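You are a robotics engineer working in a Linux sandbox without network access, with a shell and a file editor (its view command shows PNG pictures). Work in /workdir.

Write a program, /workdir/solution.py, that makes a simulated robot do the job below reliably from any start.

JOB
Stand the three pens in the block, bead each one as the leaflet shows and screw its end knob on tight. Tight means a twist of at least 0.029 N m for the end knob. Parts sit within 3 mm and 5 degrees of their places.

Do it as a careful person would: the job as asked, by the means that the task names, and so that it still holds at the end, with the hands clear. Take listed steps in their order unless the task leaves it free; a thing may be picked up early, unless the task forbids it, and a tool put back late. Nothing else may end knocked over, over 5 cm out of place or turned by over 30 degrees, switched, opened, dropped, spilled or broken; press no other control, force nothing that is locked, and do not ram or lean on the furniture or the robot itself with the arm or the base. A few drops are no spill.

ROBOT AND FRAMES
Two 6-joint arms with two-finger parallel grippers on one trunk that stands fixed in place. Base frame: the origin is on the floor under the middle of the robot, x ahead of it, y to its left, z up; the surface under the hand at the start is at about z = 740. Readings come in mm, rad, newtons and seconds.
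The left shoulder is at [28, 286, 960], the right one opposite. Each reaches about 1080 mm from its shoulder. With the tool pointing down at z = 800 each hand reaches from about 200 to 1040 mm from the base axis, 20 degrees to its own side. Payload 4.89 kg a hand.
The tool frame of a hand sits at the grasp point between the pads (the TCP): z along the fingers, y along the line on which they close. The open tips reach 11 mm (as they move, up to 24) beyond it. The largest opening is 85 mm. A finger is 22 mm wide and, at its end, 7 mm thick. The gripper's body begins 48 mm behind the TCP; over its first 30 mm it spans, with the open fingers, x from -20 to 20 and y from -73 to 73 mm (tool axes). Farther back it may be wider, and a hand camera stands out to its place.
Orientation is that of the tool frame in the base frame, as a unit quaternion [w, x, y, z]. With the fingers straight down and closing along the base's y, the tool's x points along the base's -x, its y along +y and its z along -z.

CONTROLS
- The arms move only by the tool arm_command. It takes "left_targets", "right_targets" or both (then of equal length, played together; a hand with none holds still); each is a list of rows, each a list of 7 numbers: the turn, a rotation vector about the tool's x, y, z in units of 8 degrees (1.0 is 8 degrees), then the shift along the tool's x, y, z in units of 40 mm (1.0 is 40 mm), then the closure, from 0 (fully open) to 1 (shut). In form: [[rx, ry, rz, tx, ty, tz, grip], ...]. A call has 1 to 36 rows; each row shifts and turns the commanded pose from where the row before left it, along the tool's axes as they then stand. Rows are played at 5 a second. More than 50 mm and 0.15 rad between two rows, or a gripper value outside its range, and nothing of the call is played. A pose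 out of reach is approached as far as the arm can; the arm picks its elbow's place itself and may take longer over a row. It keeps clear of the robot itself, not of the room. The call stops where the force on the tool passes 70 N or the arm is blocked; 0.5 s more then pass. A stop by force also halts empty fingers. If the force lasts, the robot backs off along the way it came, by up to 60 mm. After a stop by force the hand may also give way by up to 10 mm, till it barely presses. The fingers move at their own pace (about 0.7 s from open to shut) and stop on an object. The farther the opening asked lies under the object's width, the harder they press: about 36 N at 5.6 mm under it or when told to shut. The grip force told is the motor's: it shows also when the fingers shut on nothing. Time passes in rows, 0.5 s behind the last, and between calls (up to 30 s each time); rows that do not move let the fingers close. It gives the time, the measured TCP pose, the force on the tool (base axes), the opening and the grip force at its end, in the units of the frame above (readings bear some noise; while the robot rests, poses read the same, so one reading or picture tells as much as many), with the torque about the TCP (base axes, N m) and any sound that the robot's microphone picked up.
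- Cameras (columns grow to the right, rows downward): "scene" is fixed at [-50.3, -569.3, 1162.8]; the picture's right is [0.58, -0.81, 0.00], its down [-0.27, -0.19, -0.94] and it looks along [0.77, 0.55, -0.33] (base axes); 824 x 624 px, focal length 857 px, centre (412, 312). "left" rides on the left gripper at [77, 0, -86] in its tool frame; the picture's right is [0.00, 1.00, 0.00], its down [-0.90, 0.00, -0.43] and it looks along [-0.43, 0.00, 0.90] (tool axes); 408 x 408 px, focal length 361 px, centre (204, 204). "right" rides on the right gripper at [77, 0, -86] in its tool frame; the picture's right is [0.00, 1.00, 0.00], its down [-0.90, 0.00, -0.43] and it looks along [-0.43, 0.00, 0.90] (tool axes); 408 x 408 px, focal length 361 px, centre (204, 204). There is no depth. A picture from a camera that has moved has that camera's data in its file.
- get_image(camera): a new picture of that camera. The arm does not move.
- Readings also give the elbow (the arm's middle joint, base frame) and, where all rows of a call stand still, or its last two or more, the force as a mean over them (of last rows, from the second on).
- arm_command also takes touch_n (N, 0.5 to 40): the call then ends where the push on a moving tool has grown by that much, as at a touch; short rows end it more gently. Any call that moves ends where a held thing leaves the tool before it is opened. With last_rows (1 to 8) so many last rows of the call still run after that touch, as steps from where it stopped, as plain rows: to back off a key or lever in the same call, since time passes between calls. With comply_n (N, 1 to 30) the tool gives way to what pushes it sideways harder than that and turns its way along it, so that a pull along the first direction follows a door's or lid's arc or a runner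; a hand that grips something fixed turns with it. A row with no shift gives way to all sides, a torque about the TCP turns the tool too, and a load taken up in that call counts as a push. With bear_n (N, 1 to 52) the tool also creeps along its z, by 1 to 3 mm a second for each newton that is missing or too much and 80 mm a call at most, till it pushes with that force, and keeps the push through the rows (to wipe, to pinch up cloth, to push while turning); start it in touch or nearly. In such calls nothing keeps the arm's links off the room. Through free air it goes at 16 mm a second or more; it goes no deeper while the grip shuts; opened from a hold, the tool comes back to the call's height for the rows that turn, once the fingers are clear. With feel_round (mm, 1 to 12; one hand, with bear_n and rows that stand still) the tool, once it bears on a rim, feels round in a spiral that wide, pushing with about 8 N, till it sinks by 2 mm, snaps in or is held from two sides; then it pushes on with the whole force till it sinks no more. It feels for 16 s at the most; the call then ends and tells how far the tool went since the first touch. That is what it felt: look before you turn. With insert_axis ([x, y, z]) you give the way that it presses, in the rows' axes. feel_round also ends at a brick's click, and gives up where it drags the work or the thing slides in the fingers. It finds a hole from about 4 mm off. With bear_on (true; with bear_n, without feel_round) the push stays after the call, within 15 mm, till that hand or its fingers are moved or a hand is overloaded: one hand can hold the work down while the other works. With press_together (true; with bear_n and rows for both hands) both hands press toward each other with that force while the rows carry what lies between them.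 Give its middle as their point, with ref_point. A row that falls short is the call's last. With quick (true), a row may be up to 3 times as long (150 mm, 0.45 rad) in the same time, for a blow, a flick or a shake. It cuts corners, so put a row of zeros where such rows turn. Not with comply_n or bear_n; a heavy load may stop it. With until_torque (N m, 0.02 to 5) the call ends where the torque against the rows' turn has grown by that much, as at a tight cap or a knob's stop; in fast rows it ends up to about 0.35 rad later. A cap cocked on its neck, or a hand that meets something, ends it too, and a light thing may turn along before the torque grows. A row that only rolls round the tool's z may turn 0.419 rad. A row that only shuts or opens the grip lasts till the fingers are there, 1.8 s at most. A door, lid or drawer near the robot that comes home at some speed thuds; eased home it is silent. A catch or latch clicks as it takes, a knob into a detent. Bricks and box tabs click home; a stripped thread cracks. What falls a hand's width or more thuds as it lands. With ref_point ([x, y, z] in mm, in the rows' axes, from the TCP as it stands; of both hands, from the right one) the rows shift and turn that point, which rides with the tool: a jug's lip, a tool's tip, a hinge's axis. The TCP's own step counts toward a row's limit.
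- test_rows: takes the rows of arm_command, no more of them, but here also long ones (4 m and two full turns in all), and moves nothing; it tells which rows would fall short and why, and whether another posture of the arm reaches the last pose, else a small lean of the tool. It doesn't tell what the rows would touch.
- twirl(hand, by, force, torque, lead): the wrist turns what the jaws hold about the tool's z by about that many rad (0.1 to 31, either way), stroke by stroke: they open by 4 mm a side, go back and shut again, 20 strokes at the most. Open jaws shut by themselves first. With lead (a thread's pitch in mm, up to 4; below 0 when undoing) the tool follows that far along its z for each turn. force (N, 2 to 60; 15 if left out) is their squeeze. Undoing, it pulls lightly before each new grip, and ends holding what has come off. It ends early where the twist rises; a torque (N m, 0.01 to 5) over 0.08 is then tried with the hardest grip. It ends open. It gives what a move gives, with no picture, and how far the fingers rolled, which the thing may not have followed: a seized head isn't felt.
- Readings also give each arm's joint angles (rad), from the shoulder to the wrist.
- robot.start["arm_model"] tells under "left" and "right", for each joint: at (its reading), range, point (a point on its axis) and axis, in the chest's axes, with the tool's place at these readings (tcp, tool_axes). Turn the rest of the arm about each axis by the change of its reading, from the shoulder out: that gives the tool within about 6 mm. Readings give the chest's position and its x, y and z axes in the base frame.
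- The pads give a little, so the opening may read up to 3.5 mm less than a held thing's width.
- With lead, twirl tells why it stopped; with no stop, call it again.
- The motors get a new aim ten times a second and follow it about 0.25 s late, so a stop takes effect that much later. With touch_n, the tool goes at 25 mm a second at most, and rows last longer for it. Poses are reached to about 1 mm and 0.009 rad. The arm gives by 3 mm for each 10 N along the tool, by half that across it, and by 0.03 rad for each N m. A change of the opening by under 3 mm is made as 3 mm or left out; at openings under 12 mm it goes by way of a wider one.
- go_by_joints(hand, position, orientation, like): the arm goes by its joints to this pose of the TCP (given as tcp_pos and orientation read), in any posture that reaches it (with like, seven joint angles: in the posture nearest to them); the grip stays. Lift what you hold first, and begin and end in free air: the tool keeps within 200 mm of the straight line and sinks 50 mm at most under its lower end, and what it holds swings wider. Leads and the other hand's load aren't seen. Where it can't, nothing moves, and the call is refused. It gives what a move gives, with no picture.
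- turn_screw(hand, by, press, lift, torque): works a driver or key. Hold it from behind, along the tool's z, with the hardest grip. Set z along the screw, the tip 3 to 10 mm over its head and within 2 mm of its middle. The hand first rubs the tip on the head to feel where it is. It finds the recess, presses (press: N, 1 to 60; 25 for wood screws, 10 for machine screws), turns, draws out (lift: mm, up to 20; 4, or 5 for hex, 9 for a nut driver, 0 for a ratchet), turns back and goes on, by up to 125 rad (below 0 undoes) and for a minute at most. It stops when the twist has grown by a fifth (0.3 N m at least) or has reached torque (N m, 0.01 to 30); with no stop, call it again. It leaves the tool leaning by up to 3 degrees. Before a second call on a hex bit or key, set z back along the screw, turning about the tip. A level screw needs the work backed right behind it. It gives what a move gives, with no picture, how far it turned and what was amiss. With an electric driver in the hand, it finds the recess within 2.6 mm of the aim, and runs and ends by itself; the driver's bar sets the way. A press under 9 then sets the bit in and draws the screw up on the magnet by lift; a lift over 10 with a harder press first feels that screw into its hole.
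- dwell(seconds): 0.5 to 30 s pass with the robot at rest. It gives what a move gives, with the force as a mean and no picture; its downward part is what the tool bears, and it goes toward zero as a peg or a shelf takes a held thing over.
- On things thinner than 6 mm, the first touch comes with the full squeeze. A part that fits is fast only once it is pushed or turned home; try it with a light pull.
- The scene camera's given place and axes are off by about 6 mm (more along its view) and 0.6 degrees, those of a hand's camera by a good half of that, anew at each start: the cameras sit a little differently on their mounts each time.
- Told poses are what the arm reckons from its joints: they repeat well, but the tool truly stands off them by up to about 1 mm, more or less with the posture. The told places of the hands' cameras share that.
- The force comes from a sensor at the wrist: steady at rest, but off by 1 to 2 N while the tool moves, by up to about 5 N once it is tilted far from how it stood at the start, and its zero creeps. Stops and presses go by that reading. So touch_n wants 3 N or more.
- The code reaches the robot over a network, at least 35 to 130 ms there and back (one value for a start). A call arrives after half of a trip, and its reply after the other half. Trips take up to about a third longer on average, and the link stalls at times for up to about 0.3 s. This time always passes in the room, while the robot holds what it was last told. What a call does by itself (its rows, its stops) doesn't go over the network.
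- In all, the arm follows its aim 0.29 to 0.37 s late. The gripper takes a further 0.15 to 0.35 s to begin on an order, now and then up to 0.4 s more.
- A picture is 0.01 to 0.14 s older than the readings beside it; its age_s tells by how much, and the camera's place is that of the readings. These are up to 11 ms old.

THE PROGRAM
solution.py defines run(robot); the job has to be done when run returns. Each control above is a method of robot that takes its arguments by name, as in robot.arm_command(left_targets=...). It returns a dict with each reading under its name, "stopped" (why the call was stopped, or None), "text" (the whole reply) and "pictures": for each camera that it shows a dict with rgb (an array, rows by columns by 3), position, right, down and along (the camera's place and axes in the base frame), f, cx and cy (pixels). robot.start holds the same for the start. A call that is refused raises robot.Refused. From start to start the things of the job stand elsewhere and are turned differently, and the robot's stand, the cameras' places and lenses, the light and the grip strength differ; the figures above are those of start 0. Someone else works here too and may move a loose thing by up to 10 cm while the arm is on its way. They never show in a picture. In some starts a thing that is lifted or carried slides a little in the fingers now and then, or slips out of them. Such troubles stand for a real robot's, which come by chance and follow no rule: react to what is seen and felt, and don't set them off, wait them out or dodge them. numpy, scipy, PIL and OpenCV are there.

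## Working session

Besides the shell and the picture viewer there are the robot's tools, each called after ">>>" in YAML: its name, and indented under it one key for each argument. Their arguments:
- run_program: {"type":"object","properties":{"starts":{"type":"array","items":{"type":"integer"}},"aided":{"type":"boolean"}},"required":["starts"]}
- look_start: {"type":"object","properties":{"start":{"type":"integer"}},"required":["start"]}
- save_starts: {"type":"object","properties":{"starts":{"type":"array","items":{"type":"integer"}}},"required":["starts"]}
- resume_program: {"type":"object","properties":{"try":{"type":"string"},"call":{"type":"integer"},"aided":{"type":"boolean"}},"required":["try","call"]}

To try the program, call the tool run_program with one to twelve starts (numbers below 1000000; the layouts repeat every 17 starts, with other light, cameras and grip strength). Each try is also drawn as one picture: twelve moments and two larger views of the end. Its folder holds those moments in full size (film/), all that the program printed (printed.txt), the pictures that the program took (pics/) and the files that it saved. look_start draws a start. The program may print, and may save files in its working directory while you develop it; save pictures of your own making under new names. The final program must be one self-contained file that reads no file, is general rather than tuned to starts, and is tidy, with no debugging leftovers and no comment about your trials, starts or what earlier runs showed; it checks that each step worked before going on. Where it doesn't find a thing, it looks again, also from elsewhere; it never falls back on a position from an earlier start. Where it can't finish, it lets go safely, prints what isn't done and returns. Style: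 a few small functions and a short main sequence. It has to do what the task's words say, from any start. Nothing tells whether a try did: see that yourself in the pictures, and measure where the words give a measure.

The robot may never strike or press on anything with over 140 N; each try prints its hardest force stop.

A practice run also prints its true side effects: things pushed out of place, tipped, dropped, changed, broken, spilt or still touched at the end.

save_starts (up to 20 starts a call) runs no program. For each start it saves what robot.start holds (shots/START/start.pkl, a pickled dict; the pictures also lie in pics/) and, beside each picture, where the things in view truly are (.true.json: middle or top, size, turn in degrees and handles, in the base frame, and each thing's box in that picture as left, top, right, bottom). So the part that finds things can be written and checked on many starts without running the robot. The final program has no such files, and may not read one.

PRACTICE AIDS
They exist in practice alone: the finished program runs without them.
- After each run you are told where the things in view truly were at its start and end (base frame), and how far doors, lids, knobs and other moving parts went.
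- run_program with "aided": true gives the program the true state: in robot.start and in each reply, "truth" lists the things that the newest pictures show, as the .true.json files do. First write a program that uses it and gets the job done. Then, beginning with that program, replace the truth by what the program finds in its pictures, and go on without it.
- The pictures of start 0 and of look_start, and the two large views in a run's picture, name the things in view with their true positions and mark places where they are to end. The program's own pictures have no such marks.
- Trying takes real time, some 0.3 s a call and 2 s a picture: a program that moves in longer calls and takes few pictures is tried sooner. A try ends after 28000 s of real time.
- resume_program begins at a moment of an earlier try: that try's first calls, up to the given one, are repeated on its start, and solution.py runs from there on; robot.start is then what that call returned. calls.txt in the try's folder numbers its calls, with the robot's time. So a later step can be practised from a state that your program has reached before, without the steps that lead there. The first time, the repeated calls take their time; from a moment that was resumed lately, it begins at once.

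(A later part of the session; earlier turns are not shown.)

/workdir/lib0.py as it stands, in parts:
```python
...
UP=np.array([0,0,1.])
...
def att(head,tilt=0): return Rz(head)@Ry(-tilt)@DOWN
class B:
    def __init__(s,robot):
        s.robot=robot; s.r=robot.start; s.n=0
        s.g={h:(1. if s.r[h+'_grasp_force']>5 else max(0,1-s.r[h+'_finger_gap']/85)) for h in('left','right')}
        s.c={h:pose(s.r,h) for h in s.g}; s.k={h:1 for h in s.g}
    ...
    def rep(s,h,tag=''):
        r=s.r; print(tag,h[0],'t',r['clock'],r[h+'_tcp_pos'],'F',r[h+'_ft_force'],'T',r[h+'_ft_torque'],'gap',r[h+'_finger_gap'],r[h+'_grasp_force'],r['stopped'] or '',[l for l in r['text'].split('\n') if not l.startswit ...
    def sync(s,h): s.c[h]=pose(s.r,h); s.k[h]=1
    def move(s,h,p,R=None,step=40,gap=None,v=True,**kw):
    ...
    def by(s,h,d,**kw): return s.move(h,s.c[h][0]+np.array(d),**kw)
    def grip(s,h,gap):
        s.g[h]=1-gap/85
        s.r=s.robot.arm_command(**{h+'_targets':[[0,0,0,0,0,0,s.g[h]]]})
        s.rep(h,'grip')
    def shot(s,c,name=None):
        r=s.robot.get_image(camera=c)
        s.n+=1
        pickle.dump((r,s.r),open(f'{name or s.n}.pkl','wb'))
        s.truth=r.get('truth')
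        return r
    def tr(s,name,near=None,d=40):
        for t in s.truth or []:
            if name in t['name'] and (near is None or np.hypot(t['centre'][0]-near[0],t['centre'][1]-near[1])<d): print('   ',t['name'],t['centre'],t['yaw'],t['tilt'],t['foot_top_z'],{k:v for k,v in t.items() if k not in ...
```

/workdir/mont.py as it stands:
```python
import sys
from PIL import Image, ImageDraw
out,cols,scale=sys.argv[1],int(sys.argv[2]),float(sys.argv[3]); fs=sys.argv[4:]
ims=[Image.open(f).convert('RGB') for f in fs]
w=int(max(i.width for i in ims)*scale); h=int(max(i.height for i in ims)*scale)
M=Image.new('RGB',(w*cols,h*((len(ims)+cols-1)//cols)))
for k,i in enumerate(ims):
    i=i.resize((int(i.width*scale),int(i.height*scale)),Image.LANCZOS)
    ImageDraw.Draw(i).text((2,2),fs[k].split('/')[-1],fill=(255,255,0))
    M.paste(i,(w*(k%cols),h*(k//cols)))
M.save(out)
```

>>> run_program:
  starts: [0]
  aided: true

```text
start 0: the program ran to its end; ended at 32 s after 28 calls; force stops 0; side effects: none; picture: runs/004_start0/film.png
truly, at the start (base frame, mm): pen block middle [653.0, -18.0, 763.0], turned 166.0 degrees; beadable pen middle [674.0, 267.0, 761.0], turned -95.0 degrees; small bead middle [631.0, -261.0, 755.0], turned -70.0 degrees; large bead middle [495.0, -174.0, 757.0], turned 115.0 degrees; hexagon bead middle [581.0, -282.0, 755.0], turned 91.0 degrees; beadable pen middle [669.0, 214.0, 761.0], turned -95.0 degrees; hexagon bead middle [651.0, -120.0, 755.0], turned -128.0 degrees; large bead middle [581.0, -222.0, 757.0], turned 91.0 degrees; small bead middle [495.0, -213.0, 755.0], turned -108.0 degrees; beadable pen middle [679.0, 319.0, 761.0], turned -95.0 degrees; large bead middle [516.0, -273.0, 757.0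], turned 33.0 degrees; small bead middle [567.0, -90.0, 748.0], turned 106.0 degrees; hexagon bead middle [494.0, -128.0, 755.0], turned -160.0 degrees; end knob middle [460.0, -163.0, 755.0], turned 91.0 degrees; end knob middle [461.0, -223.0, 755.0], turned 91.0 degrees; end knob middle [461.0, -283.0, 755.0], turned 91.0 degrees
truly, at the end (base frame, mm): pen block middle [653.0, -18.0, 763.0], turned 166.0 degrees; beadable pen middle [674.0, 267.0, 761.0], turned -95.0 degrees; small bead middle [631.0, -261.0, 755.0], turned -70.0 degrees; large bead middle [495.0, -174.0, 757.0], turned 115.0 degrees; hexagon bead middle [581.0, -282.0, 755.0], turned 91.0 degrees; beadable pen middle [653.0, -18.0, 814.0], turned -171.0 degrees; hexagon bead middle [651.0, -120.0, 755.0], turned -128.0 degrees; large bead middle [581.0, -222.0, 757.0], turned 91.0 degrees; small bead middle [495.0, -213.0, 755.0], turned -108.0 degrees; beadable pen middle [679.0, 319.0, 761.0], turned -95.0 degrees; large bead middle [516.0, -273.0, 757.0], turned 33.0 degrees; small bead middle [567.0, -90.0, 748.0], turned 106.0 degrees; hexagon bead middle [494.0, -128.0, 755.0], turned -160.0 degrees; end knob middle [460.0, -163.0, 755.0], turned 91.0 degrees; end knob middle [461.0, -223.0, 755.0], turned 91.0 degrees; end knob middle [461.0, -283.0, 755.0], turned 91.0 degrees
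e[-0.  -0.2 -0.5] l t 2.2 [666.5, 214.4, 832.5] F [0.1, 0.7, 2.5] T [-0.1, -0.24, 0.1] gap 29.6 0.0  []
e[-0.  -0.2  0.3] l t 5.4 [666.5, 214.4, 773.3] F [0.2, 0.8, 2.6] T [-0.11, -0.24, 0.12] gap 29.6 0.1  []
grip l t 7.1 [666.5, 214.4, 773.4] F [0.1, 0.9, 2.5] T [-0.1, -0.22, 0.1] gap 10.4 35.3  []
e[0.2 0.1 0.5] l t 8.6 [666.7, 214.6, 893.6] F [-0.2, 0.6, 1.1] T [-0.08, -0.14, 0.08] gap 10.4 35.9  []
e[-0.6 -0.1  0.3] l t 11.4 [659.4, 99.9, 920.3] F [-0.5, 0.4, -0.4] T [-0.05, -0.07, 0.0] gap 10.4 35.4  []
e[ 0.1 -0.4 -0.5] l t 13.8 [653.1, -6.4, 861.5] F [-4.4, 0.2, 2.2] T [0.26, -0.45, 0.48] gap 10.4 35.6  []
    beadable pen [653.0, -18.0, 864.0] -172.0 0 [796.0, 931.0] {}
e[-0.2 -0.3 -0.2] r t 16.5 [599.8, -130.3, 899.8] F [-2.8, -4.6, -1.1] T [0.65, -0.34, 0.01] gap 85.1 0.1  []
e[ 0.2 -0.2  0.3] r t 18.5 [540.2, -20.2, 900.3] F [-2.9, -3.1, -2.9] T [0.5, -0.55, 0.14] gap 85.1 0.0  []
e[ 0.3 -0.4  0.1] l t 20.4 [653.3, -6.4, 854.0] F [-4.3, 0.4, 1.8] T [0.21, -0.45, 0.46] gap 10.4 35.9  []
e[ 0.  -0.2  0.1] l t 22.0 [653.1, -6.3, 846.0] F [-4.3, 0.4, 2.4] T [0.27, -0.45, 0.47] gap 10.4 36.1  []
e[ 0.2 -0.2  0.3] l t 23.6 [653.3, -6.3, 838.3] F [-3.8, 0.0, 2.3] T [0.29, -0.4, 0.41] gap 10.4 35.7  []
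e[-0.  -0.2  0.2] l t 25.2 [653.1, -6.4, 830.2] F [-4.0, 0.6, 2.5] T [0.26, -0.43, 0.43] gap 10.4 35.8  []
e[ 0.1 -0.5  0.6] l t 26.8 [653.2, -6.7, 822.6] F [-3.6, 0.5, 2.8] T [0.28, -0.38, 0.39] gap 10.4 36.0  []
e[ 0.1 -0.2 -0. ] l t 28.4 [653.2, -6.5, 814.1] F [-4.2, -0.1, 1.8] T [0.27, -0.46, 0.47] gap 10.4 36.4  []
    beadable pen [653.0, -18.0, 816.0] -172.0 0 [749.0, 884.0] {}
    pen block [653.0, -18.0, 763.0] 166.0 0 [740.0, 787.0] {}
grip l t 30.2 [653.1, -6.5, 814.1] F [-4.5, -0.2, 1.7] T [0.24, -0.48, 0.49] gap 30.1 0.1  []
    beadable pen [653.0, -18.0, 814.0] -171.0 0 [747.0, 882.0] {}
e[-0.  -0.1 -0.2] l t 31.6 [653.1, 36.0, 856.3] F [-4.2, 0.3, 2.2] T [0.24, -0.44, 0.44] gap 30.1 0.1  []
    beadable pen [653.0, -18.0, 814.0] -171.0 0 [747.0, 882.0] {}
```

```bash
cd /workdir; D=$(ls -d runs/* | tail -1); head -12 $D/printed.txt | cut -c1-300; python3 mont.py v/a.png 4 1 $(ls $D/pics/*t.png | grep -v 000_); cp $(ls $D/pics/*scene.png | tail -1) v/b.png
```

```text
e[-0.  -0.2 -0.5] l t 2.2 [666.5, 214.4, 832.5] F [0.1, 0.7, 2.5] T [-0.1, -0.24, 0.1] gap 29.6 0.0  []
e[-0.  -0.2  0.3] l t 5.4 [666.5, 214.4, 773.3] F [0.2, 0.8, 2.6] T [-0.11, -0.24, 0.12] gap 29.6 0.1  []
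grip l t 7.1 [666.5, 214.4, 773.4] F [0.1, 0.9, 2.5] T [-0.1, -0.22, 0.1] gap 10.4 35.3  []
e[0.2 0.1 0.5] l t 8.6 [666.7, 214.6, 893.6] F [-0.2, 0.6, 1.1] T [-0.08, -0.14, 0.08] gap 10.4 35.9  []
e[-0.6 -0.1  0.3] l t 11.4 [659.4, 99.9, 920.3] F [-0.5, 0.4, -0.4] T [-0.05, -0.07, 0.0] gap 10.4 35.4  []
e[ 0.1 -0.4 -0.5] l t 13.8 [653.1, -6.4, 861.5] F [-4.4, 0.2, 2.2] T [0.26, -0.45, 0.48] gap 10.4 35.6  []
    beadable pen [653.0, -18.0, 864.0] -172.0 0 [796.0, 931.0] {}
e[-0.2 -0.3 -0.2] r t 16.5 [599.8, -130.3, 899.8] F [-2.8, -4.6, -1.1] T [0.65, -0.34, 0.01] gap 85.1 0.1  []
e[ 0.2 -0.2  0.3] r t 18.5 [540.2, -20.2, 900.3] F [-2.9, -3.1, -2.9] T [0.5, -0.55, 0.14] gap 85.1 0.0  []
e[ 0.3 -0.4  0.1] l t 20.4 [653.3, -6.4, 854.0] F [-4.3, 0.4, 1.8] T [0.21, -0.45, 0.46] gap 10.4 35.9  []
e[ 0.  -0.2  0.1] l t 22.0 [653.1, -6.3, 846.0] F [-4.3, 0.4, 2.4] T [0.27, -0.45, 0.47] gap 10.4 36.1  []
e[ 0.2 -0.2  0.3] l t 23.6 [653.3, -6.3, 838.3] F [-3.8, 0.0, 2.3] T [0.29, -0.4, 0.41] gap 10.4 35.7  []
```

View /workdir/v/a.png

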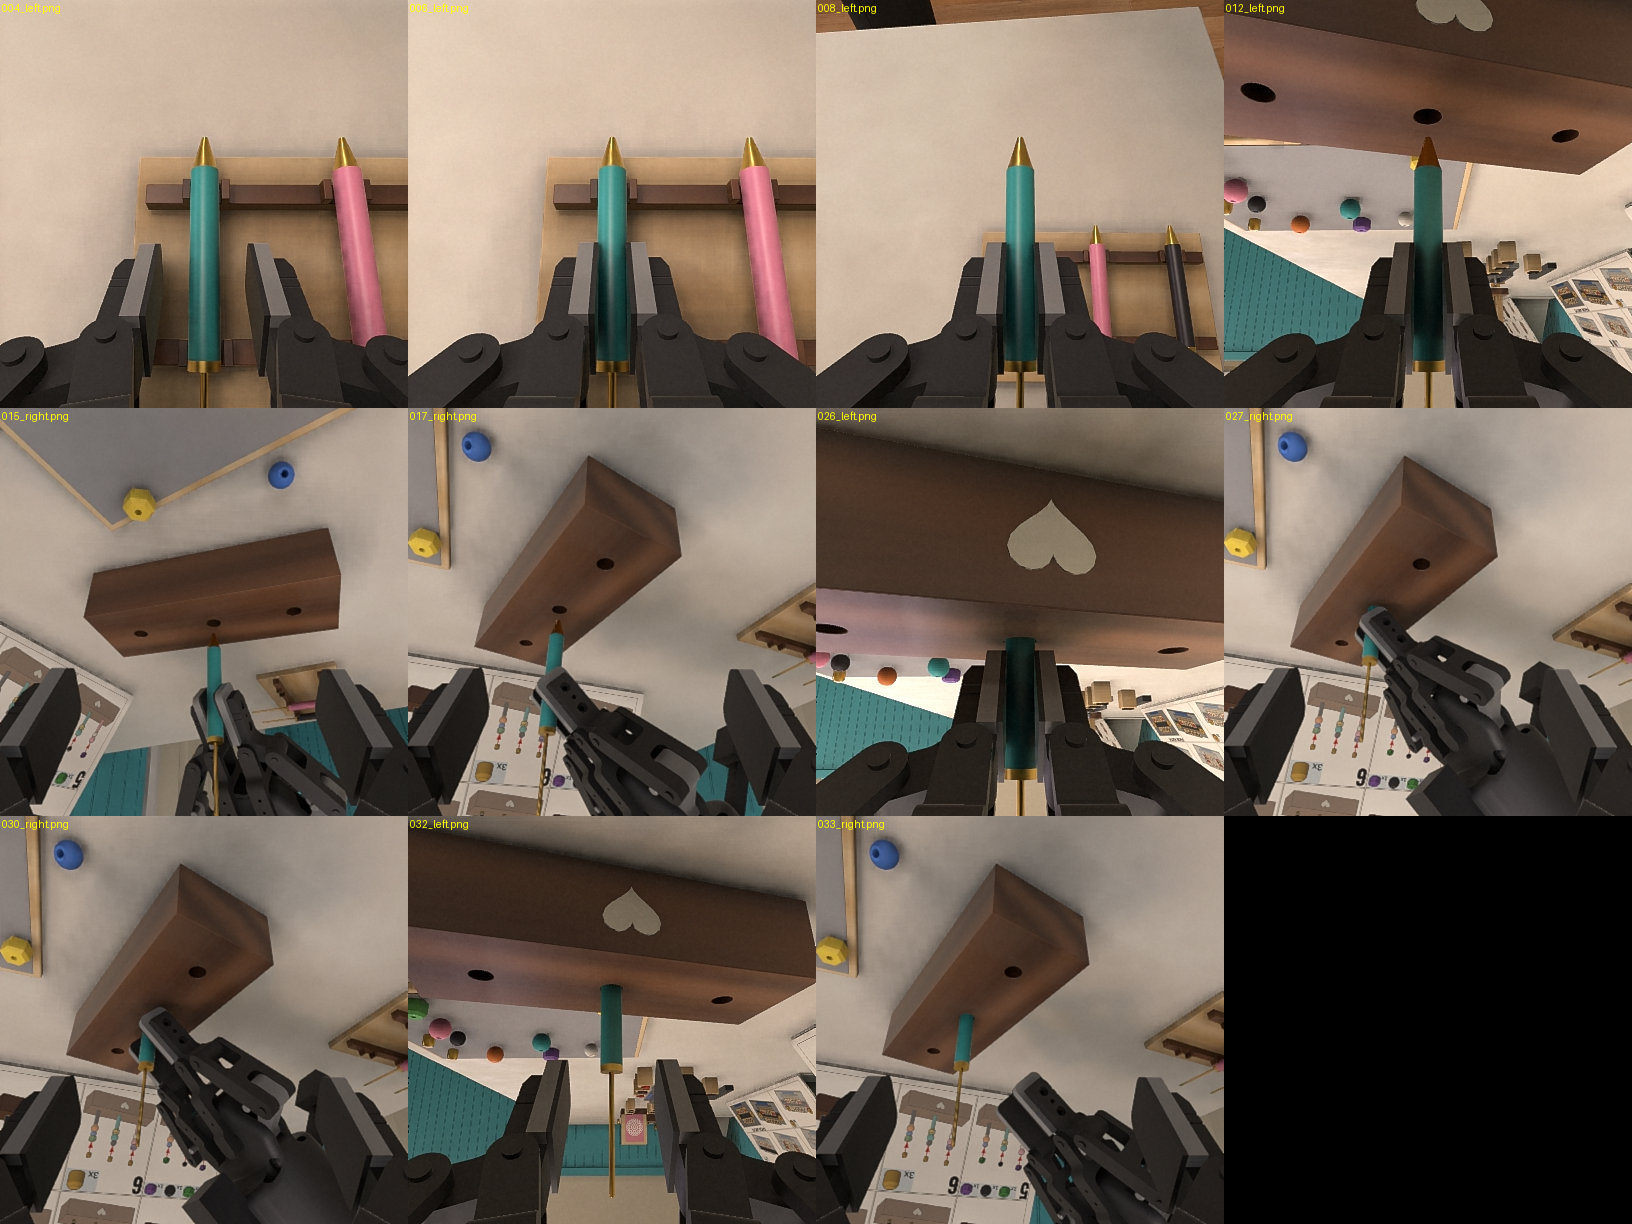

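View /workdir/v/b.png

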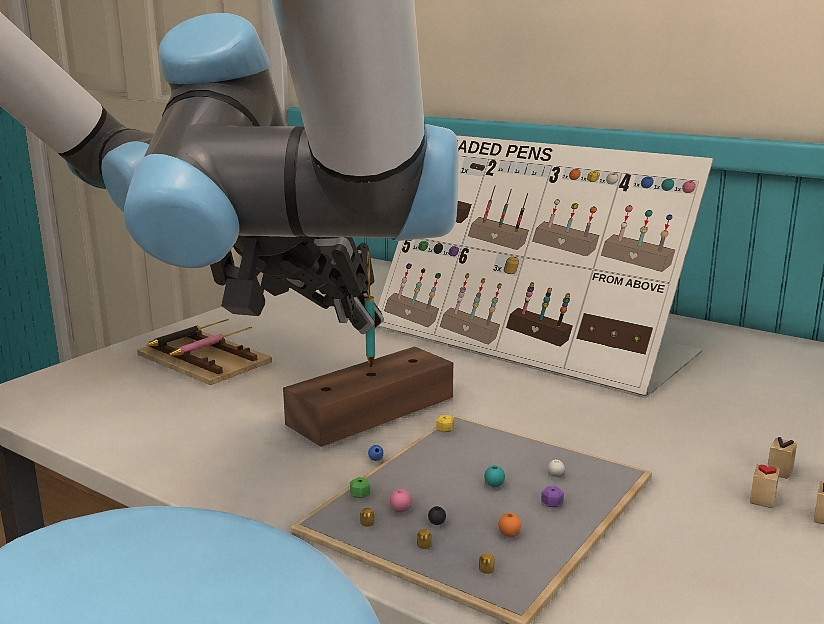

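```bash
cd /workdir; cat lib0.py > solution.py; cat >> solution.py <<'E'
def run(robot):
    b=B(robot)
    hole=np.array([653,-18,787.])
    R=att(-90,45)
    b.move('left',hole+[0,60,95],R,gap=85,v=False)
    def pick(c,head,gap):
        R=att(head); c=np.array(c,float)
        b.move('right',[c[0],c[1],930],R,gap=gap,v=False)
        b.move('right',[c[0],c[1],800],R,v=False)
        b.move('right',[c[0],c[1],748+24+1.5],R,touch_n=5,v=False)
        b.grip('right',0); b.shot('right')
        b.move('right',[c[0],c[1],930],R,v=False)
    def trial(offs,depth=8):
        for o in offs:
            b.move('right',[653+o[0],-18+o[1],882+25.5+4],att(30),v=False)
            b.by('right',-(4+depth)*UP,step=1.5,touch_n=3)
            b.shot('left'); b.tr('bead',hole,15)
            b.by('right',(4+depth)*UP,v=False)
    pick([651,-120,755],-8,32)
    b.move('right',[653,-18,930],att(30),v=False); b.shot('right'); b.shot('left')
    trial([(0,0),(1,0),(2,0),(3,0),(4,0)])
    b.move('right',[653,-18,882+25.5+4],att(30),v=False)
    b.by('right',-48*UP,step=3,touch_n=3); b.shot('right'); b.grip('right',32); b.shot('left'); b.tr('bead',hole,15)
    b.by('right',70*UP,v=False)
    for c,g in (([581,-222,757],34),([495,-213,755],30)):
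        pick(c,0,g)
        b.move('right',[653,-18,930],att(30),v=False)
        b.move('right',[653,-18,882+25.5+4],att(30),v=False)
        b.by('right',-16*UP,step=2,touch_n=3);b.shot('right'); b.grip('right',g); b.shot('left'); b.tr('bead',hole,15)
        b.by('right',40*UP,v=False)
    pick([461,-223,755],0,26)
    b.move('right',[653,-18,930],att(30),v=False); b.shot('left'); b.tr('knob',hole,15)
E
```

```text
(no output)
```

>>> resume_program:
  try: "runs/004_start0"
  call: 28
  aided: true

```text
start 0: the program ran to its end; ended at 120 s after 70 calls; force stops 0; side effects: pen knob1 is still touched; picture: runs/005_start0/film.png
truly, at the start (base frame, mm): pen block middle [653.0, -18.0, 763.0], turned 166.0 degrees; beadable pen middle [674.0, 267.0, 761.0], turned -95.0 degrees; small bead middle [631.0, -261.0, 755.0], turned -70.0 degrees; large bead middle [495.0, -174.0, 757.0], turned 115.0 degrees; hexagon bead middle [581.0, -282.0, 755.0], turned 91.0 degrees; beadable pen middle [669.0, 214.0, 761.0], turned -95.0 degrees; hexagon bead middle [651.0, -120.0, 755.0], turned -128.0 degrees; large bead middle [581.0, -222.0, 757.0], turned 91.0 degrees; small bead middle [495.0, -213.0, 755.0], turned -108.0 degrees; beadable pen middle [679.0, 319.0, 761.0], turned -95.0 degrees; large bead middle [516.0, -273.0, 757.0], turned 33.0 degrees; small bead middle [567.0, -90.0, 748.0], turned 106.0 degrees; hexagon bead middle [494.0, -128.0, 755.0], turned -160.0 degrees; end knob middle [460.0, -163.0, 755.0], turned 91.0 degrees; end knob middle [461.0, -223.0, 755.0], turned 91.0 degrees; end knob middle [461.0, -283.0, 755.0], turned 91.0 degrees
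truly, at the end (base frame, mm): pen block middle [653.0, -18.0, 763.0], turned 166.0 degrees; beadable pen middle [674.0, 267.0, 761.0], turned -95.0 degrees; small bead middle [631.0, -261.0, 755.0], turned -70.0 degrees; large bead middle [495.0, -174.0, 757.0], turned 115.0 degrees; hexagon bead middle [581.0, -282.0, 755.0], turned 91.0 degrees; beadable pen middle [654.0, -18.0, 814.0], turned -172.0 degrees; hexagon bead middle [653.0, -18.0, 836.0], turned -88.0 degrees; large bead middle [653.0, -18.0, 852.0], turned 122.0 degrees; small bead middle [653.0, -18.0, 868.0], turned -73.0 degrees; beadable pen middle [679.0, 319.0, 761.0], turned -95.0 degrees; large bead middle [516.0, -273.0, 757.0], turned 33.0 degrees; small bead middle [567.0, -90.0, 748.0], turned 106.0 degrees; hexagon bead middle [494.0, -128.0, 755.0], turned -160.0 degrees; end knob middle [460.0, -163.0, 755.0], turned 91.0 degrees; end knob middle [652.0, -17.0, 912.0], turned 121.0 degrees; end knob middle [461.0, -283.0, 755.0], turned 91.0 degrees
s asked; the commanded pose now lies on the row's line, as far along as the tool got ["stopped in row 5 (right hand): the force on the tool changed by as much as was asked; the commanded pose now lies on the row's line, as far along as the tool got"]
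    beadable pen [654.0, -18.0, 814.0] -171.0 0 [747.0, 882.0] {}
    hexagon bead [656.0, -18.0, 889.0] -90.0 0 [882.0, 896.0] {}
e[ 0.5 -0.2  7.4] r t 64.7 [657.6, -18.3, 907.0] F [-0.9, -0.9, 1.0] T [0.13, -0.11, 0.05] gap 17.3 35.8 stopped in row 7 (right hand): the force on the tool changed by as much as was asked; the commanded pose now lies on the row's line, as far along as the tool got ["stopped in row 7 (right hand): the force on the tool changed by as much as was asked; the commanded pose now lies on the row's line, as far along as the tool got"]
    beadable pen [653.0, -18.0, 814.0] -171.0 0 [747.0, 882.0] {}
    hexagon bead [658.0, -18.0, 889.0] -90.0 0 [881.0, 896.0] {}
e[ 0.1  0.3 -0.4] r t 70.8 [653.0, -17.6, 863.1] F [-1.1, 0.3, -0.4] T [-0.06, -0.14, 0.02] gap 17.3 35.6  []
grip r t 72.5 [652.9, -17.6, 863.1] F [-1.0, 0.2, -0.4] T [-0.04, -0.14, 0.02] gap 32.3 0.0  []
    beadable pen [653.0, -18.0, 814.0] -171.0 0 [747.0, 882.0] {}
    hexagon bead [653.0, -18.0, 836.0] -89.0 0 [829.0, 843.0] {}
grip r t 80.8 [581.6, -222.4, 773.6] F [-0.6, -0.4, -0.4] T [0.04, -0.09, 0.05] gap 19.5 35.6  []
e[-0.  -0.2 -0.2] r t 88.1 [652.9, -18.1, 895.3] F [-0.1, -0.5, -1.3] T [0.08, -0.01, 0.02] gap 19.5 35.6  []
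grip r t 89.6 [652.9, -18.1, 895.3] F [-0.3, -0.3, -1.2] T [0.04, -0.04, 0.03] gap 34.4 0.1  []
    beadable pen [653.0, -18.0, 814.0] -172.0 0 [747.0, 882.0] {}
    hexagon bead [653.0, -18.0, 836.0] -88.0 0 [829.0, 843.0] {}
    large bead [653.0, -18.0, 852.0] 122.0 0 [843.0, 861.0] {}
grip r t 97.9 [494.9, -213.0, 773.8] F [0.0, -0.4, 0.2] T [0.05, 0.0, 0.06] gap 15.7 35.6  []
e[ 0.4 -0.3 -0.1] r t 105.2 [653.4, -18.4, 895.3] F [-1.0, -0.3, -0.5] T [0.05, -0.13, 0.06] gap 15.7 35.3  []
grip r t 106.8 [653.4, -18.4, 895.4] F [-0.7, -0.2, -0.4] T [0.02, -0.08, 0.05] gap 30.1 0.1  []
    beadable pen [654.0, -18.0, 814.0] -172.0 0 [747.0, 882.0] {}
    hexagon bead [653.0, -18.0, 836.0] -88.0 0 [829.0, 843.0] {}
    large bead [653.0, -18.0, 852.0] 122.0 0 [843.0, 861.0] {}
    small bead [653.0, -18.0, 868.0] -73.0 0 [861.0, 875.0] {}
grip r t 115.3 [460.9, -223.0, 772.9] F [-1.0, 0.5, -0.5] T [-0.07, -0.15, 0.05] gap 12.5 35.9  []
    end knob [652.0, -17.0, 912.0] 121.0 0 [905.0, 919.0] {}
```

```bash
cd /workdir; D=$(ls -d runs/* | tail -1); echo $D; tail -1 $D/calls.txt; head -14 $D/printed.txt | cut -c1-300; ls $D/pics/*.png | wc -l; python3 mont.py v/a.png 5 0.9 $(ls $D/pics/*t.png | tail -18)
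```

```text
runs/005_start0
98 119.8 s get_image
grip r t 40.5 [651.1, -119.6, 773.1] F [-0.5, 0.0, 0.5] T [0.01, -0.07, 0.04] gap 17.3 36.0  []
e[ 0.1 -0.1  0.3] r t 47.8 [653.1, -18.1, 899.8] F [-0.2, -0.2, -0.9] T [0.02, -0.01, 0.02] gap 17.3 36.0  []
    beadable pen [653.0, -18.0, 814.0] -171.0 0 [747.0, 882.0] {}
    hexagon bead [653.0, -18.0, 882.0] -90.0 0 [875.0, 889.0] {}
e[0.6 0.1 0.3] r t 52.3 [654.6, -17.9, 899.8] F [-1.1, -0.2, -0.6] T [0.03, -0.13, 0.07] gap 17.3 35.4  []
    beadable pen [654.0, -18.0, 814.0] -171.0 0 [747.0, 882.0] {}
    hexagon bead [655.0, -18.0, 882.0] -90.0 0 [875.0, 889.0] {}
e[-0.4  0.2  0.1] r t 56.8 [654.5, -17.8, 899.7] F [-0.3, -0.3, -0.4] T [0.03, -0.01, 0.03] gap 17.3 35.9  []
    beadable pen [654.0, -18.0, 814.0] -171.0 0 [747.0, 882.0] {}
    hexagon bead [655.0, -18.0, 881.0] -90.0 0 [874.0, 888.0] {}
e[-0.1  0.   7. ] r t 60.7 [655.9, -18.0, 906.5] F [-1.0, -0.1, 0.7] T [0.01, -0.12, 0.03] gap 17.3 35.8 stopped in row 5 (right hand): the force on the tool changed by as much as was asked; the commanded pose now lies on the row's line, as far along as the tool got ["stopped in row 5 (right hand): 
    beadable pen [654.0, -18.0, 814.0] -171.0 0 [747.0, 882.0] {}
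    hexagon bead [656.0, -18.0, 889.0] -90.0 0 [882.0, 896.0] {}
e[ 0.5 -0.2  7.4] r t 64.7 [657.6, -18.3, 907.0] F [-0.9, -0.9, 1.0] T [0.13, -0.11, 0.05] gap 17.3 35.8 stopped in row 7 (right hand): the force on the tool changed by as much as was asked; the commanded pose now lies on the row's line, as far along as the tool got ["stopped in row 7 (right hand): 
19
```

View /workdir/v/a.png

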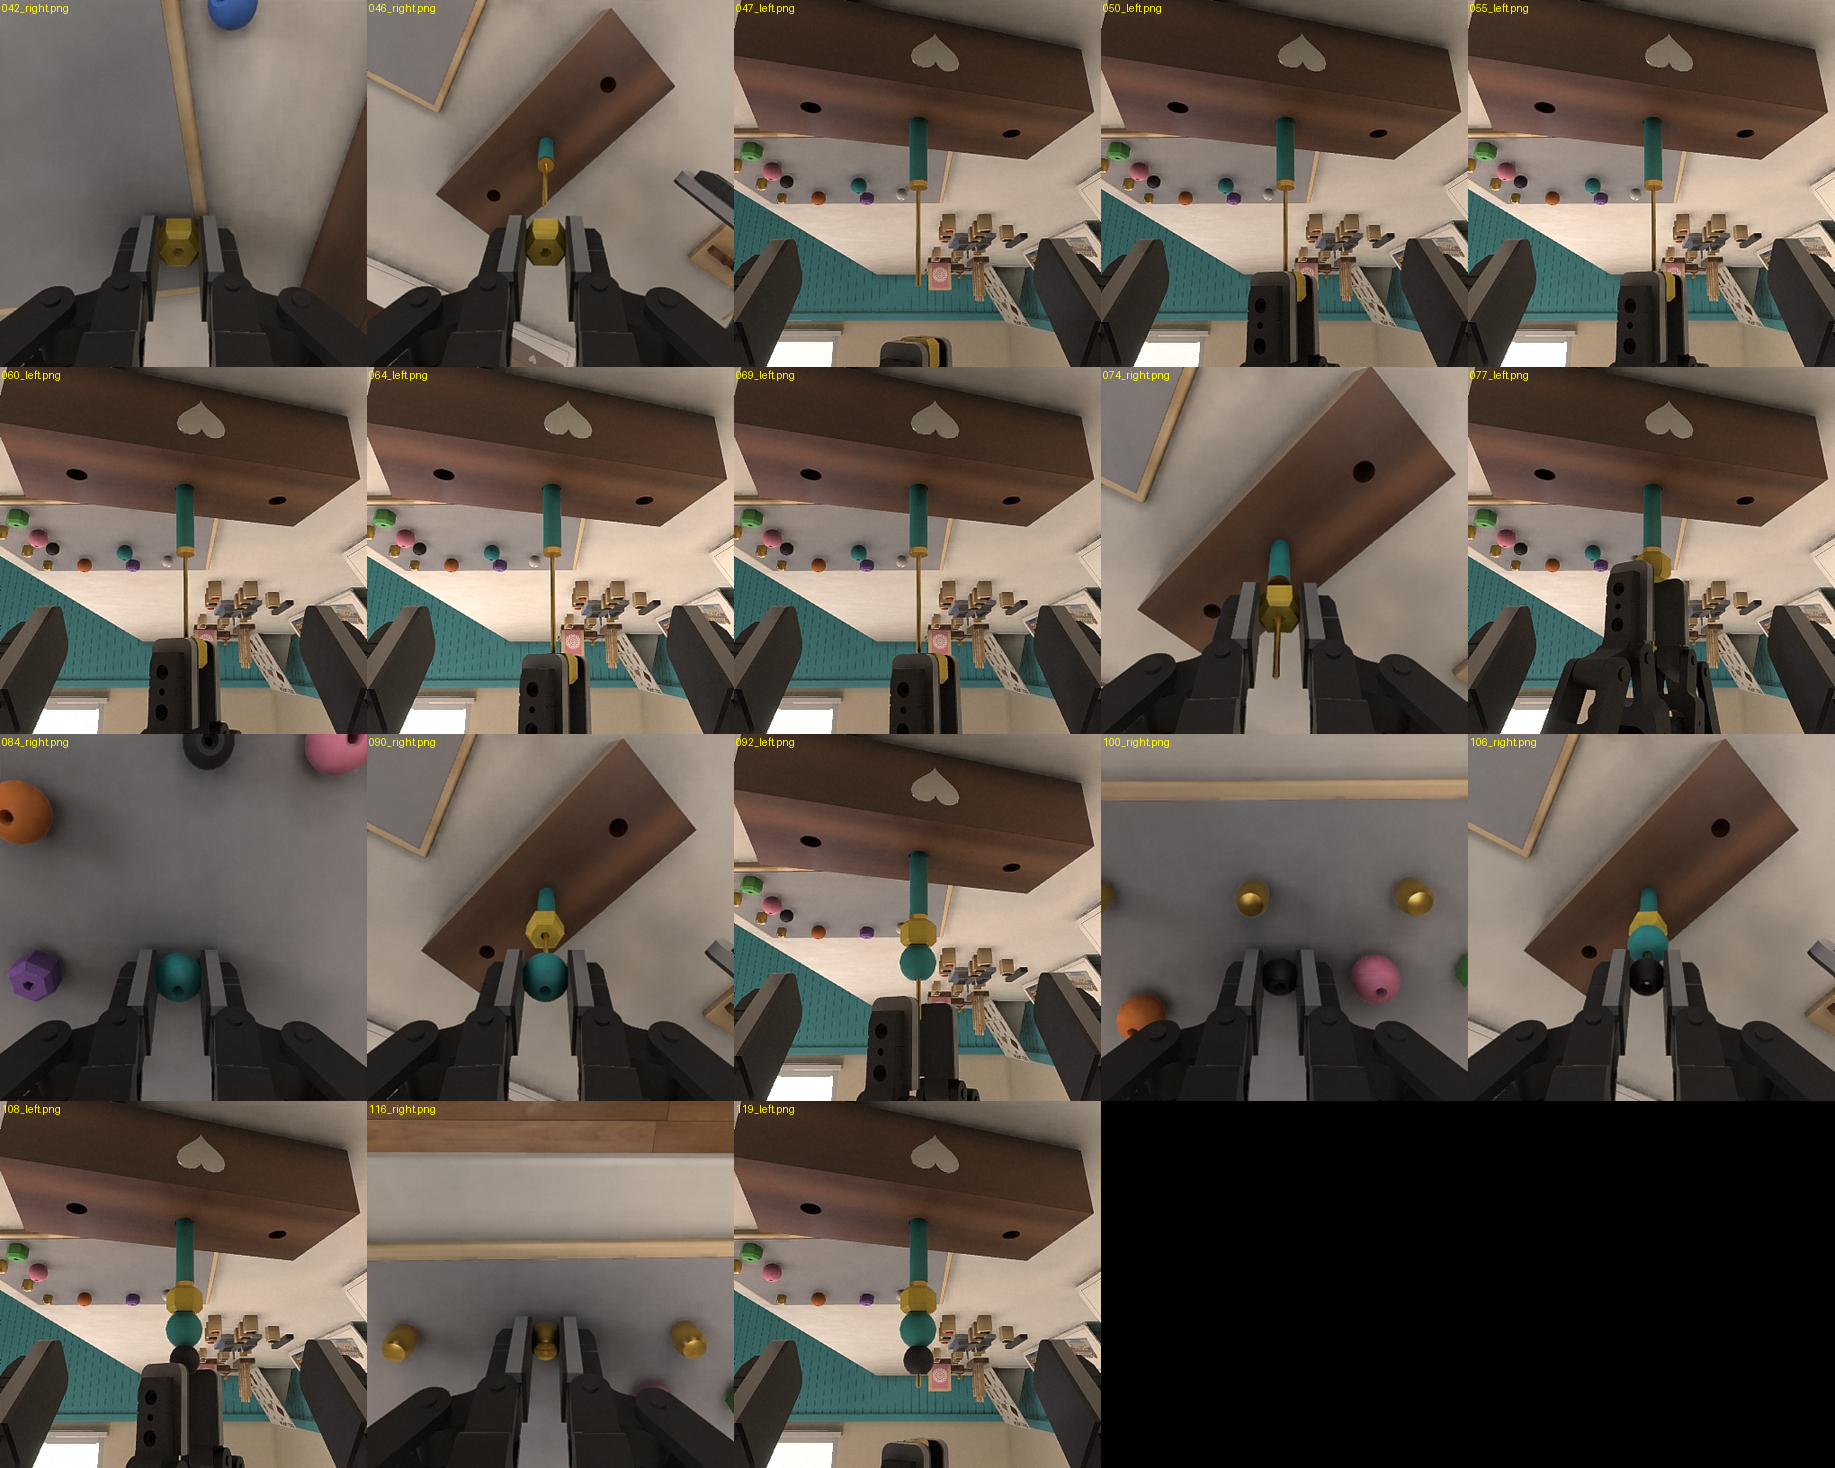

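```bash
cd /workdir; sed -i "s/r\['stopped'\] or '',\[l for l in r\['text'\].split('\\\\n') if not l.startswith(('left','right','clock','chest'))\])/[l[:230] for l in r['text'].split('\\\\n') if not l.startswith(('left','right','clock','chest','stopped in row'))],'STOP' if r['stopped'] else '')/" lib0.py; grep -n "def rep" -A1 lib0.py; cat lib0.py > solution.py; cat >> solution.py <<'E'
def run(robot):
    b=B(robot)
    b.r=robot.dwell(seconds=0.5); b.sync('right'); b.sync('left')
    hole=np.array([653,-18,787.])
    b.move('right',[653.8,-18.3,882+25+3],att(30))
    b.by('right',-12*UP,step=0.7,touch_n=3); b.shot('left'); b.tr('knob',hole,15);b.tr('beadable',hole,15)
    for i in range(4):
        b.r=robot.twirl(hand='right',by=6.28,force=15,torque=0.04,lead=0.5); b.rep('right'); b.sync('right')
        b.shot('left'); b.tr('knob',hole,15);b.tr('beadable',hole,15)
    print(b.r['text'])
    b.g['right']=1-24/85
    b.by('right',30*UP); b.shot('left')
E
sed -i "s/s.robot=robot; s.r=robot.start; s.n=0/s.robot=robot; s.r=robot.start if 'clock' in robot.start else robot.dwell(seconds=0.5); s.n=0/" lib0.py solution.py
```

```text
26:    def rep(s,h,tag=''):
27-        r=s.r; print(tag,h[0],'t',r['clock'],r[h+'_tcp_pos'],'F',r[h+'_ft_force'],'T',r[h+'_ft_torque'],'gap',r[h+'_finger_gap'],r[h+'_grasp_force'],[l[:230] for l in r['text'].split('\n') if not l.startswith(('left','right','clock','chest','stopped in row'))],'STOP' if r['stopped'] else '')
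```

>>> resume_program:
  try: "runs/005_start0"
  call: 98
  aided: true

```text
start 0: the program ran to its end; ended at 251 s after 14 calls; force stops 0; side effects: none; picture: runs/006_start0/film.png
truly, at the start (base frame, mm): pen block middle [653.0, -18.0, 763.0], turned 166.0 degrees; beadable pen middle [674.0, 267.0, 761.0], turned -95.0 degrees; small bead middle [631.0, -261.0, 755.0], turned -70.0 degrees; large bead middle [495.0, -174.0, 757.0], turned 115.0 degrees; hexagon bead middle [581.0, -282.0, 755.0], turned 91.0 degrees; beadable pen middle [669.0, 214.0, 761.0], turned -95.0 degrees; hexagon bead middle [651.0, -120.0, 755.0], turned -128.0 degrees; large bead middle [581.0, -222.0, 757.0], turned 91.0 degrees; small bead middle [495.0, -213.0, 755.0], turned -108.0 degrees; beadable pen middle [679.0, 319.0, 761.0], turned -95.0 degrees; large bead middle [516.0, -273.0, 757.0], turned 33.0 degrees; small bead middle [567.0, -90.0, 748.0], turned 106.0 degrees; hexagon bead middle [494.0, -128.0, 755.0], turned -160.0 degrees; end knob middle [460.0, -163.0, 755.0], turned 91.0 degrees; end knob middle [461.0, -223.0, 755.0], turned 91.0 degrees; end knob middle [461.0, -283.0, 755.0], turned 91.0 degrees
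truly, at the end (base frame, mm): pen block middle [653.0, -18.0, 763.0], turned 166.0 degrees; beadable pen middle [674.0, 267.0, 761.0], turned -95.0 degrees; small bead middle [631.0, -261.0, 755.0], turned -70.0 degrees; large bead middle [495.0, -174.0, 757.0], turned 115.0 degrees; hexagon bead middle [581.0, -282.0, 755.0], turned 91.0 degrees; beadable pen middle [652.0, -17.0, 814.0], turned -146.0 degrees; hexagon bead middle [652.0, -16.0, 836.0], turned -62.0 degrees; large bead middle [652.0, -15.0, 852.0], turned 147.0 degrees; small bead middle [652.0, -15.0, 868.0], turned -47.0 degrees; beadable pen middle [679.0, 319.0, 761.0], turned -95.0 degrees; large bead middle [516.0, -273.0, 757.0], turned 33.0 degrees; small bead middle [567.0, -90.0, 748.0], turned 106.0 degrees; hexagon bead middle [494.0, -128.0, 755.0], turned -160.0 degrees; end knob middle [460.0, -163.0, 755.0], turned 91.0 degrees; end knob middle [651.0, -15.0, 884.0], turned 15.0 degrees; end knob middle [461.0, -283.0, 755.0], turned 91.0 degrees
e[-0.2 -0.4 -0.4] r t 121.9 [653.6, -18.7, 909.6] F [-0.7, -0.6, -0.5] T [0.09, -0.09, 0.05] gap 12.5 35.4 [] 
e[ 0.2 -0.1  4.6] r t 125.4 [653.9, -18.6, 902.4] F [-0.8, 0.0, 0.1] T [0.18, -0.03, 0.03] gap 12.5 36.3 [] STOP
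    end knob [654.0, -19.0, 884.0] 121.0 0 [877.0, 891.0] {}
    beadable pen [654.0, -19.0, 814.0] -171.0 0 [747.0, 882.0] {}
 r t 154.3 [653.4, -18.8, 902.4] F [-0.6, 0.2, -1.0] T [-0.02, -0.08, 0.03] gap 19.2 0.1 ['fingers rolled: 6.283', 'strokes: 4'] 
    end knob [651.0, -20.0, 884.0] 121.0 1 [877.0, 891.0] {}
    beadable pen [652.0, -19.0, 814.0] -149.0 1 [747.0, 882.0] {}
 r t 186.8 [653.3, -19.7, 902.6] F [-1.0, -0.5, -1.5] T [0.06, -0.13, 0.02] gap 19.2 0.0 ['fingers rolled: 6.283', 'strokes: 5'] 
    end knob [651.0, -20.0, 884.0] 98.0 2 [877.0, 891.0] {}
    beadable pen [652.0, -19.0, 814.0] -119.0 2 [747.0, 882.0] {}
 r t 234.0 [652.2, -18.0, 902.2] F [-0.5, 0.0, -0.9] T [0.0, -0.07, 0.02] gap 19.2 0.1 ['fingers rolled: 6.283', 'strokes: 6'] 
    end knob [650.0, -18.0, 884.0] 78.0 2 [877.0, 891.0] {}
    beadable pen [652.0, -18.0, 814.0] -95.0 2 [747.0, 882.0] {}
 r t 248.8 [652.5, -17.6, 902.4] F [-0.7, -0.8, -0.9] T [0.11, -0.09, 0.06] gap 19.2 0.1 ['fingers rolled: 1.065', 'strokes: 3', 'stopped: the twist at the wrist rose to the torque asked for'] STOP
    end knob [651.0, -15.0, 884.0] 15.0 2 [877.0, 891.0] {}
    beadable pen [652.0, -17.0, 814.0] -146.0 2 [747.0, 882.0] {}
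clock: 248.8
left_tcp_pos: [653.0, 42.1, 881.8]
left_orientation: [0.268, 0.654, 0.653, -0.271]
left_ft_force: [-3.8, 0.6, 2.0]
left_mean force: [-3.76, 0.59, 1.98]
left_ft_torque: [0.2, -0.4, 0.42]
left_finger_gap: 85.1
left_grasp_force: 0.0
left_joint angles: [0.12, 0.583, 0.0, 1.758, 2.452, 0.794, -1.407]
left_elbow: [291.0, 385.1, 1315.2]
right_tcp_pos: [652.5, -17.6, 902.4]
right_orientation: [0.008, 0.592, 0.806, -0.006]
right_ft_force: [-0.7, -0.8, -0.9]
right_mean force: [-0.81, -0.6, -0.69]
right_ft_torque: [0.11, -0.09, 0.06]
right_finger_gap: 19.2
right_grasp_force: 0.1
right_joint angles: [0.415, 0.621, 0.0, 1.372, 1.991, 1.592, 1.682]
right_elbow: [283.9, -313.8, 1306.0]
chest position: [-0.1, -0.0, 960.0]
chest axes: [[1.0, 0.0, 0.0], [0.0, 1.0, 0.0], [0.0, 0.0, 1.0]]
fingers rolled: 1.065
strokes: 3
stopped: the twist at the wrist rose to the torque asked for
e[-0.6  0.1 -0.1] r t 250.6 [651.9, -17.5, 932.3] F [0.3, -0.4, -1.3] T [0.05, 0.04, 0.02] gap 24.3 0.0 []
```

```bash
cd /workdir; cat lib0.py > solution.py; cat >> solution.py <<'E'
def run(robot):
    b=B(robot)
    hole=np.array([653,-18,787.])
    R=att(-90,45)
    g=hole+[0.3,0,20]
    b.move('left',g-57*R[:,2],R,gap=30,v=False)
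    b.move('left',g-17*R[:,2],R,touch_n=5,v=False)
    b.grip('left',0)
    b.move('right',[653.8,-18.3,882+25+3],att(90),v=False)
    b.by('right',-12*UP,step=0.7,touch_n=3); b.shot('right'); b.tr('knob',hole,15);b.tr('beadable',hole,15)
    T=[]
    for i in range(8):
        r=robot.dwell(seconds=0.5); T.append((r['left_ft_torque'][2],r['right_ft_torque'][2]))
    print(T)
    def log(tag):
        r=b.r
        print(tag,'Tz',r['left_ft_torque'][2],r['right_ft_torque'][2],'F',r['left_ft_force'],r['right_ft_force'],r['right_tcp_pos'][2],[l[:100] for l in r['text'].split('\n') if not l.startswith(('left','right','clock','chest'))])
    for s in range(5):
        for i in range(6):
            b.r=robot.arm_command(right_targets=[[0,0,30/8/3,0,0,0.04/3/40,1.0]]*3); log(f'{s} {i}')
        b.sync('right')
        b.shot('right'); b.tr('knob',hole,15);b.tr('beadable',hole,15)
        b.r=robot.arm_command(right_targets=[[0,0,0,0,0,0,1-22/85]])
        b.r=robot.arm_command(right_targets=[[0,0,-2.5,0,0,0,1-22/85]]*9); log('open')
        b.r=robot.arm_command(right_targets=[[0,0,0,0,0,0,1]]); log('shut')
E
```

```text
(no output)
```

>>> resume_program:
  try: "runs/005_start0"
  call: 98
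  aided: true

```text
start 0: the program ran to its end; ended at 210 s after 64 calls; force stops 0; side effects: pen teal is still touched; pen knob1 is still touched; picture: runs/007_start0/film.png
truly, at the start (base frame, mm): pen block middle [653.0, -18.0, 763.0], turned 166.0 degrees; beadable pen middle [674.0, 267.0, 761.0], turned -95.0 degrees; small bead middle [631.0, -261.0, 755.0], turned -70.0 degrees; large bead middle [495.0, -174.0, 757.0], turned 115.0 degrees; hexagon bead middle [581.0, -282.0, 755.0], turned 91.0 degrees; beadable pen middle [669.0, 214.0, 761.0], turned -95.0 degrees; hexagon bead middle [651.0, -120.0, 755.0], turned -128.0 degrees; large bead middle [581.0, -222.0, 757.0], turned 91.0 degrees; small bead middle [495.0, -213.0, 755.0], turned -108.0 degrees; beadable pen middle [679.0, 319.0, 761.0], turned -95.0 degrees; large bead middle [516.0, -273.0, 757.0], turned 33.0 degrees; small bead middle [567.0, -90.0, 748.0], turned 106.0 degrees; hexagon bead middle [494.0, -128.0, 755.0], turned -160.0 degrees; end knob middle [460.0, -163.0, 755.0], turned 91.0 degrees; end knob middle [461.0, -223.0, 755.0], turned 91.0 degrees; end knob middle [461.0, -283.0, 755.0], turned 91.0 degrees
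truly, at the end (base frame, mm): pen block middle [653.0, -18.0, 763.0], turned 166.0 degrees; beadable pen middle [674.0, 267.0, 761.0], turned -95.0 degrees; small bead middle [631.0, -261.0, 755.0], turned -70.0 degrees; large bead middle [495.0, -174.0, 757.0], turned 115.0 degrees; hexagon bead middle [581.0, -282.0, 755.0], turned 91.0 degrees; beadable pen middle [653.0, -18.0, 814.0], turned -172.0 degrees; hexagon bead middle [654.0, -18.0, 836.0], turned -88.0 degrees; large bead middle [653.0, -19.0, 852.0], turned 122.0 degrees; small bead middle [653.0, -18.0, 868.0], turned -73.0 degrees; beadable pen middle [679.0, 319.0, 761.0], turned -95.0 degrees; large bead middle [516.0, -273.0, 757.0], turned 33.0 degrees; small bead middle [567.0, -90.0, 748.0], turned 106.0 degrees; hexagon bead middle [494.0, -128.0, 755.0], turned -160.0 degrees; end knob middle [460.0, -163.0, 755.0], turned 91.0 degrees; end knob middle [654.0, -19.0, 884.0], turned 1.0 degrees; end knob middle [461.0, -283.0, 755.0], turned 91.0 degrees
.3] 906.6 []
1 1 Tz 0.43 0.03 F [-1.8, 0.5, 2.4] [-3.3, -0.1, -0.3] 906.6 []
1 2 Tz 0.42 0.02 F [-2.3, -0.9, 2.2] [-2.0, 1.6, -0.7] 906.6 []
1 3 Tz 0.38 0.03 F [-1.9, -1.8, 2.7] [-1.5, 2.0, -0.6] 906.5 []
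1 4 Tz 0.36 0.03 F [-2.3, -1.2, 2.6] [-1.0, 1.6, -0.5] 906.5 []
1 5 Tz 0.39 0.03 F [-2.3, -1.9, 2.9] [-1.9, 2.0, -0.6] 906.4 []
    end knob [653.0, -19.0, 884.0] -179.0 1 [877.0, 891.0] {}
    beadable pen [653.0, -18.0, 814.0] -172.0 0 [747.0, 882.0] {}
open Tz 0.39 0.01 F [-3.2, 0.6, 2.3] [0.1, 0.6, -0.7] 906.6 []
shut Tz 0.42 0.02 F [-2.6, 0.4, 2.4] [-1.0, 1.1, -0.6] 906.7 []
2 0 Tz 0.4 0.04 F [-1.6, 1.3, 2.2] [-2.8, -1.8, -0.8] 906.7 []
2 1 Tz 0.45 0.02 F [-1.9, -0.5, 2.2] [-2.6, 1.0, -0.9] 906.7 []
2 2 Tz 0.45 0.04 F [-2.0, -0.1, 2.2] [-2.3, 0.0, -0.6] 906.6 []
2 3 Tz 0.47 0.03 F [-1.7, -0.7, 2.7] [-2.9, 0.6, -0.2] 906.6 []
2 4 Tz 0.47 0.03 F [-2.3, -1.6, 2.6] [-2.0, 1.9, -1.1] 906.6 []
2 5 Tz 0.45 0.03 F [-2.9, -1.4, 2.4] [-1.7, 1.6, -0.7] 906.6 []
    end knob [653.0, -19.0, 884.0] 1.0 0 [877.0, 891.0] {}
    beadable pen [653.0, -18.0, 814.0] -172.0 0 [747.0, 882.0] {}
open Tz 0.44 0.03 F [-3.6, 0.3, 2.6] [0.0, -0.7, -0.7] 906.6 []
shut Tz 0.46 0.03 F [-2.5, 0.3, 2.6] [-1.1, -0.5, -0.3] 906.7 []
3 0 Tz 0.43 0.03 F [-2.8, 0.6, 3.6] [-0.2, 0.2, 0.2] 906.7 []
3 1 Tz 0.45 0.02 F [-1.6, 0.8, 2.4] [-2.7, -1.6, -0.9] 906.7 []
3 2 Tz 0.52 0.02 F [-1.8, 0.4, 2.1] [-3.6, -0.7, -0.6] 906.7 []
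3 3 Tz 0.53 0.05 F [-2.2, -0.9, 2.2] [-2.4, 1.7, -0.7] 906.7 []
3 4 Tz 0.51 0.04 F [-3.0, -0.7, 2.3] [-1.2, 0.9, -0.9] 906.7 []
3 5 Tz 0.5 0.01 F [-3.0, -1.4, 2.8] [-1.8, 2.3, -0.6] 906.6 []
    end knob [654.0, -19.0, 884.0] -179.0 1 [877.0, 891.0] {}
    beadable pen [653.0, -19.0, 814.0] -172.0 1 [747.0, 882.0] {}
open Tz 0.47 0.03 F [-3.8, 0.6, 1.6] [-0.2, -1.1, -1.2] 906.6 []
shut Tz 0.49 0.03 F [-3.5, 0.6, 1.7] [-0.9, -0.9, -1.2] 906.6 []
4 0 Tz 0.5 0.03 F [-3.8, 0.8, 1.8] [-0.7, -0.5, -1.4] 906.6 []
4 1 Tz 0.49 0.01 F [-2.9, -0.5, 2.1] [-2.0, 1.7, -1.1] 906.6 []
4 2 Tz 0.5 0.02 F [-2.8, 0.9, 1.9] [-2.2, 0.1, -1.3] 906.6 []
4 3 Tz 0.47 0.02 F [-3.1, -0.4, 2.2] [-1.2, 0.8, -0.7] 906.6 []
4 4 Tz 0.49 0.03 F [-3.1, -1.2, 2.2] [-1.7, 2.0, -0.8] 906.6 []
4 5 Tz 0.46 0.02 F [-2.9, -1.2, 2.3] [-0.8, 1.8, -1.1] 906.6 []
    end knob [654.0, -19.0, 884.0] 1.0 1 [877.0, 891.0] {}
    beadable pen [653.0, -19.0, 814.0] -172.0 1 [747.0, 882.0] {}
open Tz 0.47 0.03 F [-4.0, 0.6, 1.8] [-0.6, -0.9, -1.3] 906.6 []
shut Tz 0.48 0.04 F [-3.3, 0.7, 1.8] [-1.2, -0.6, -0.6] 906.6 []
```

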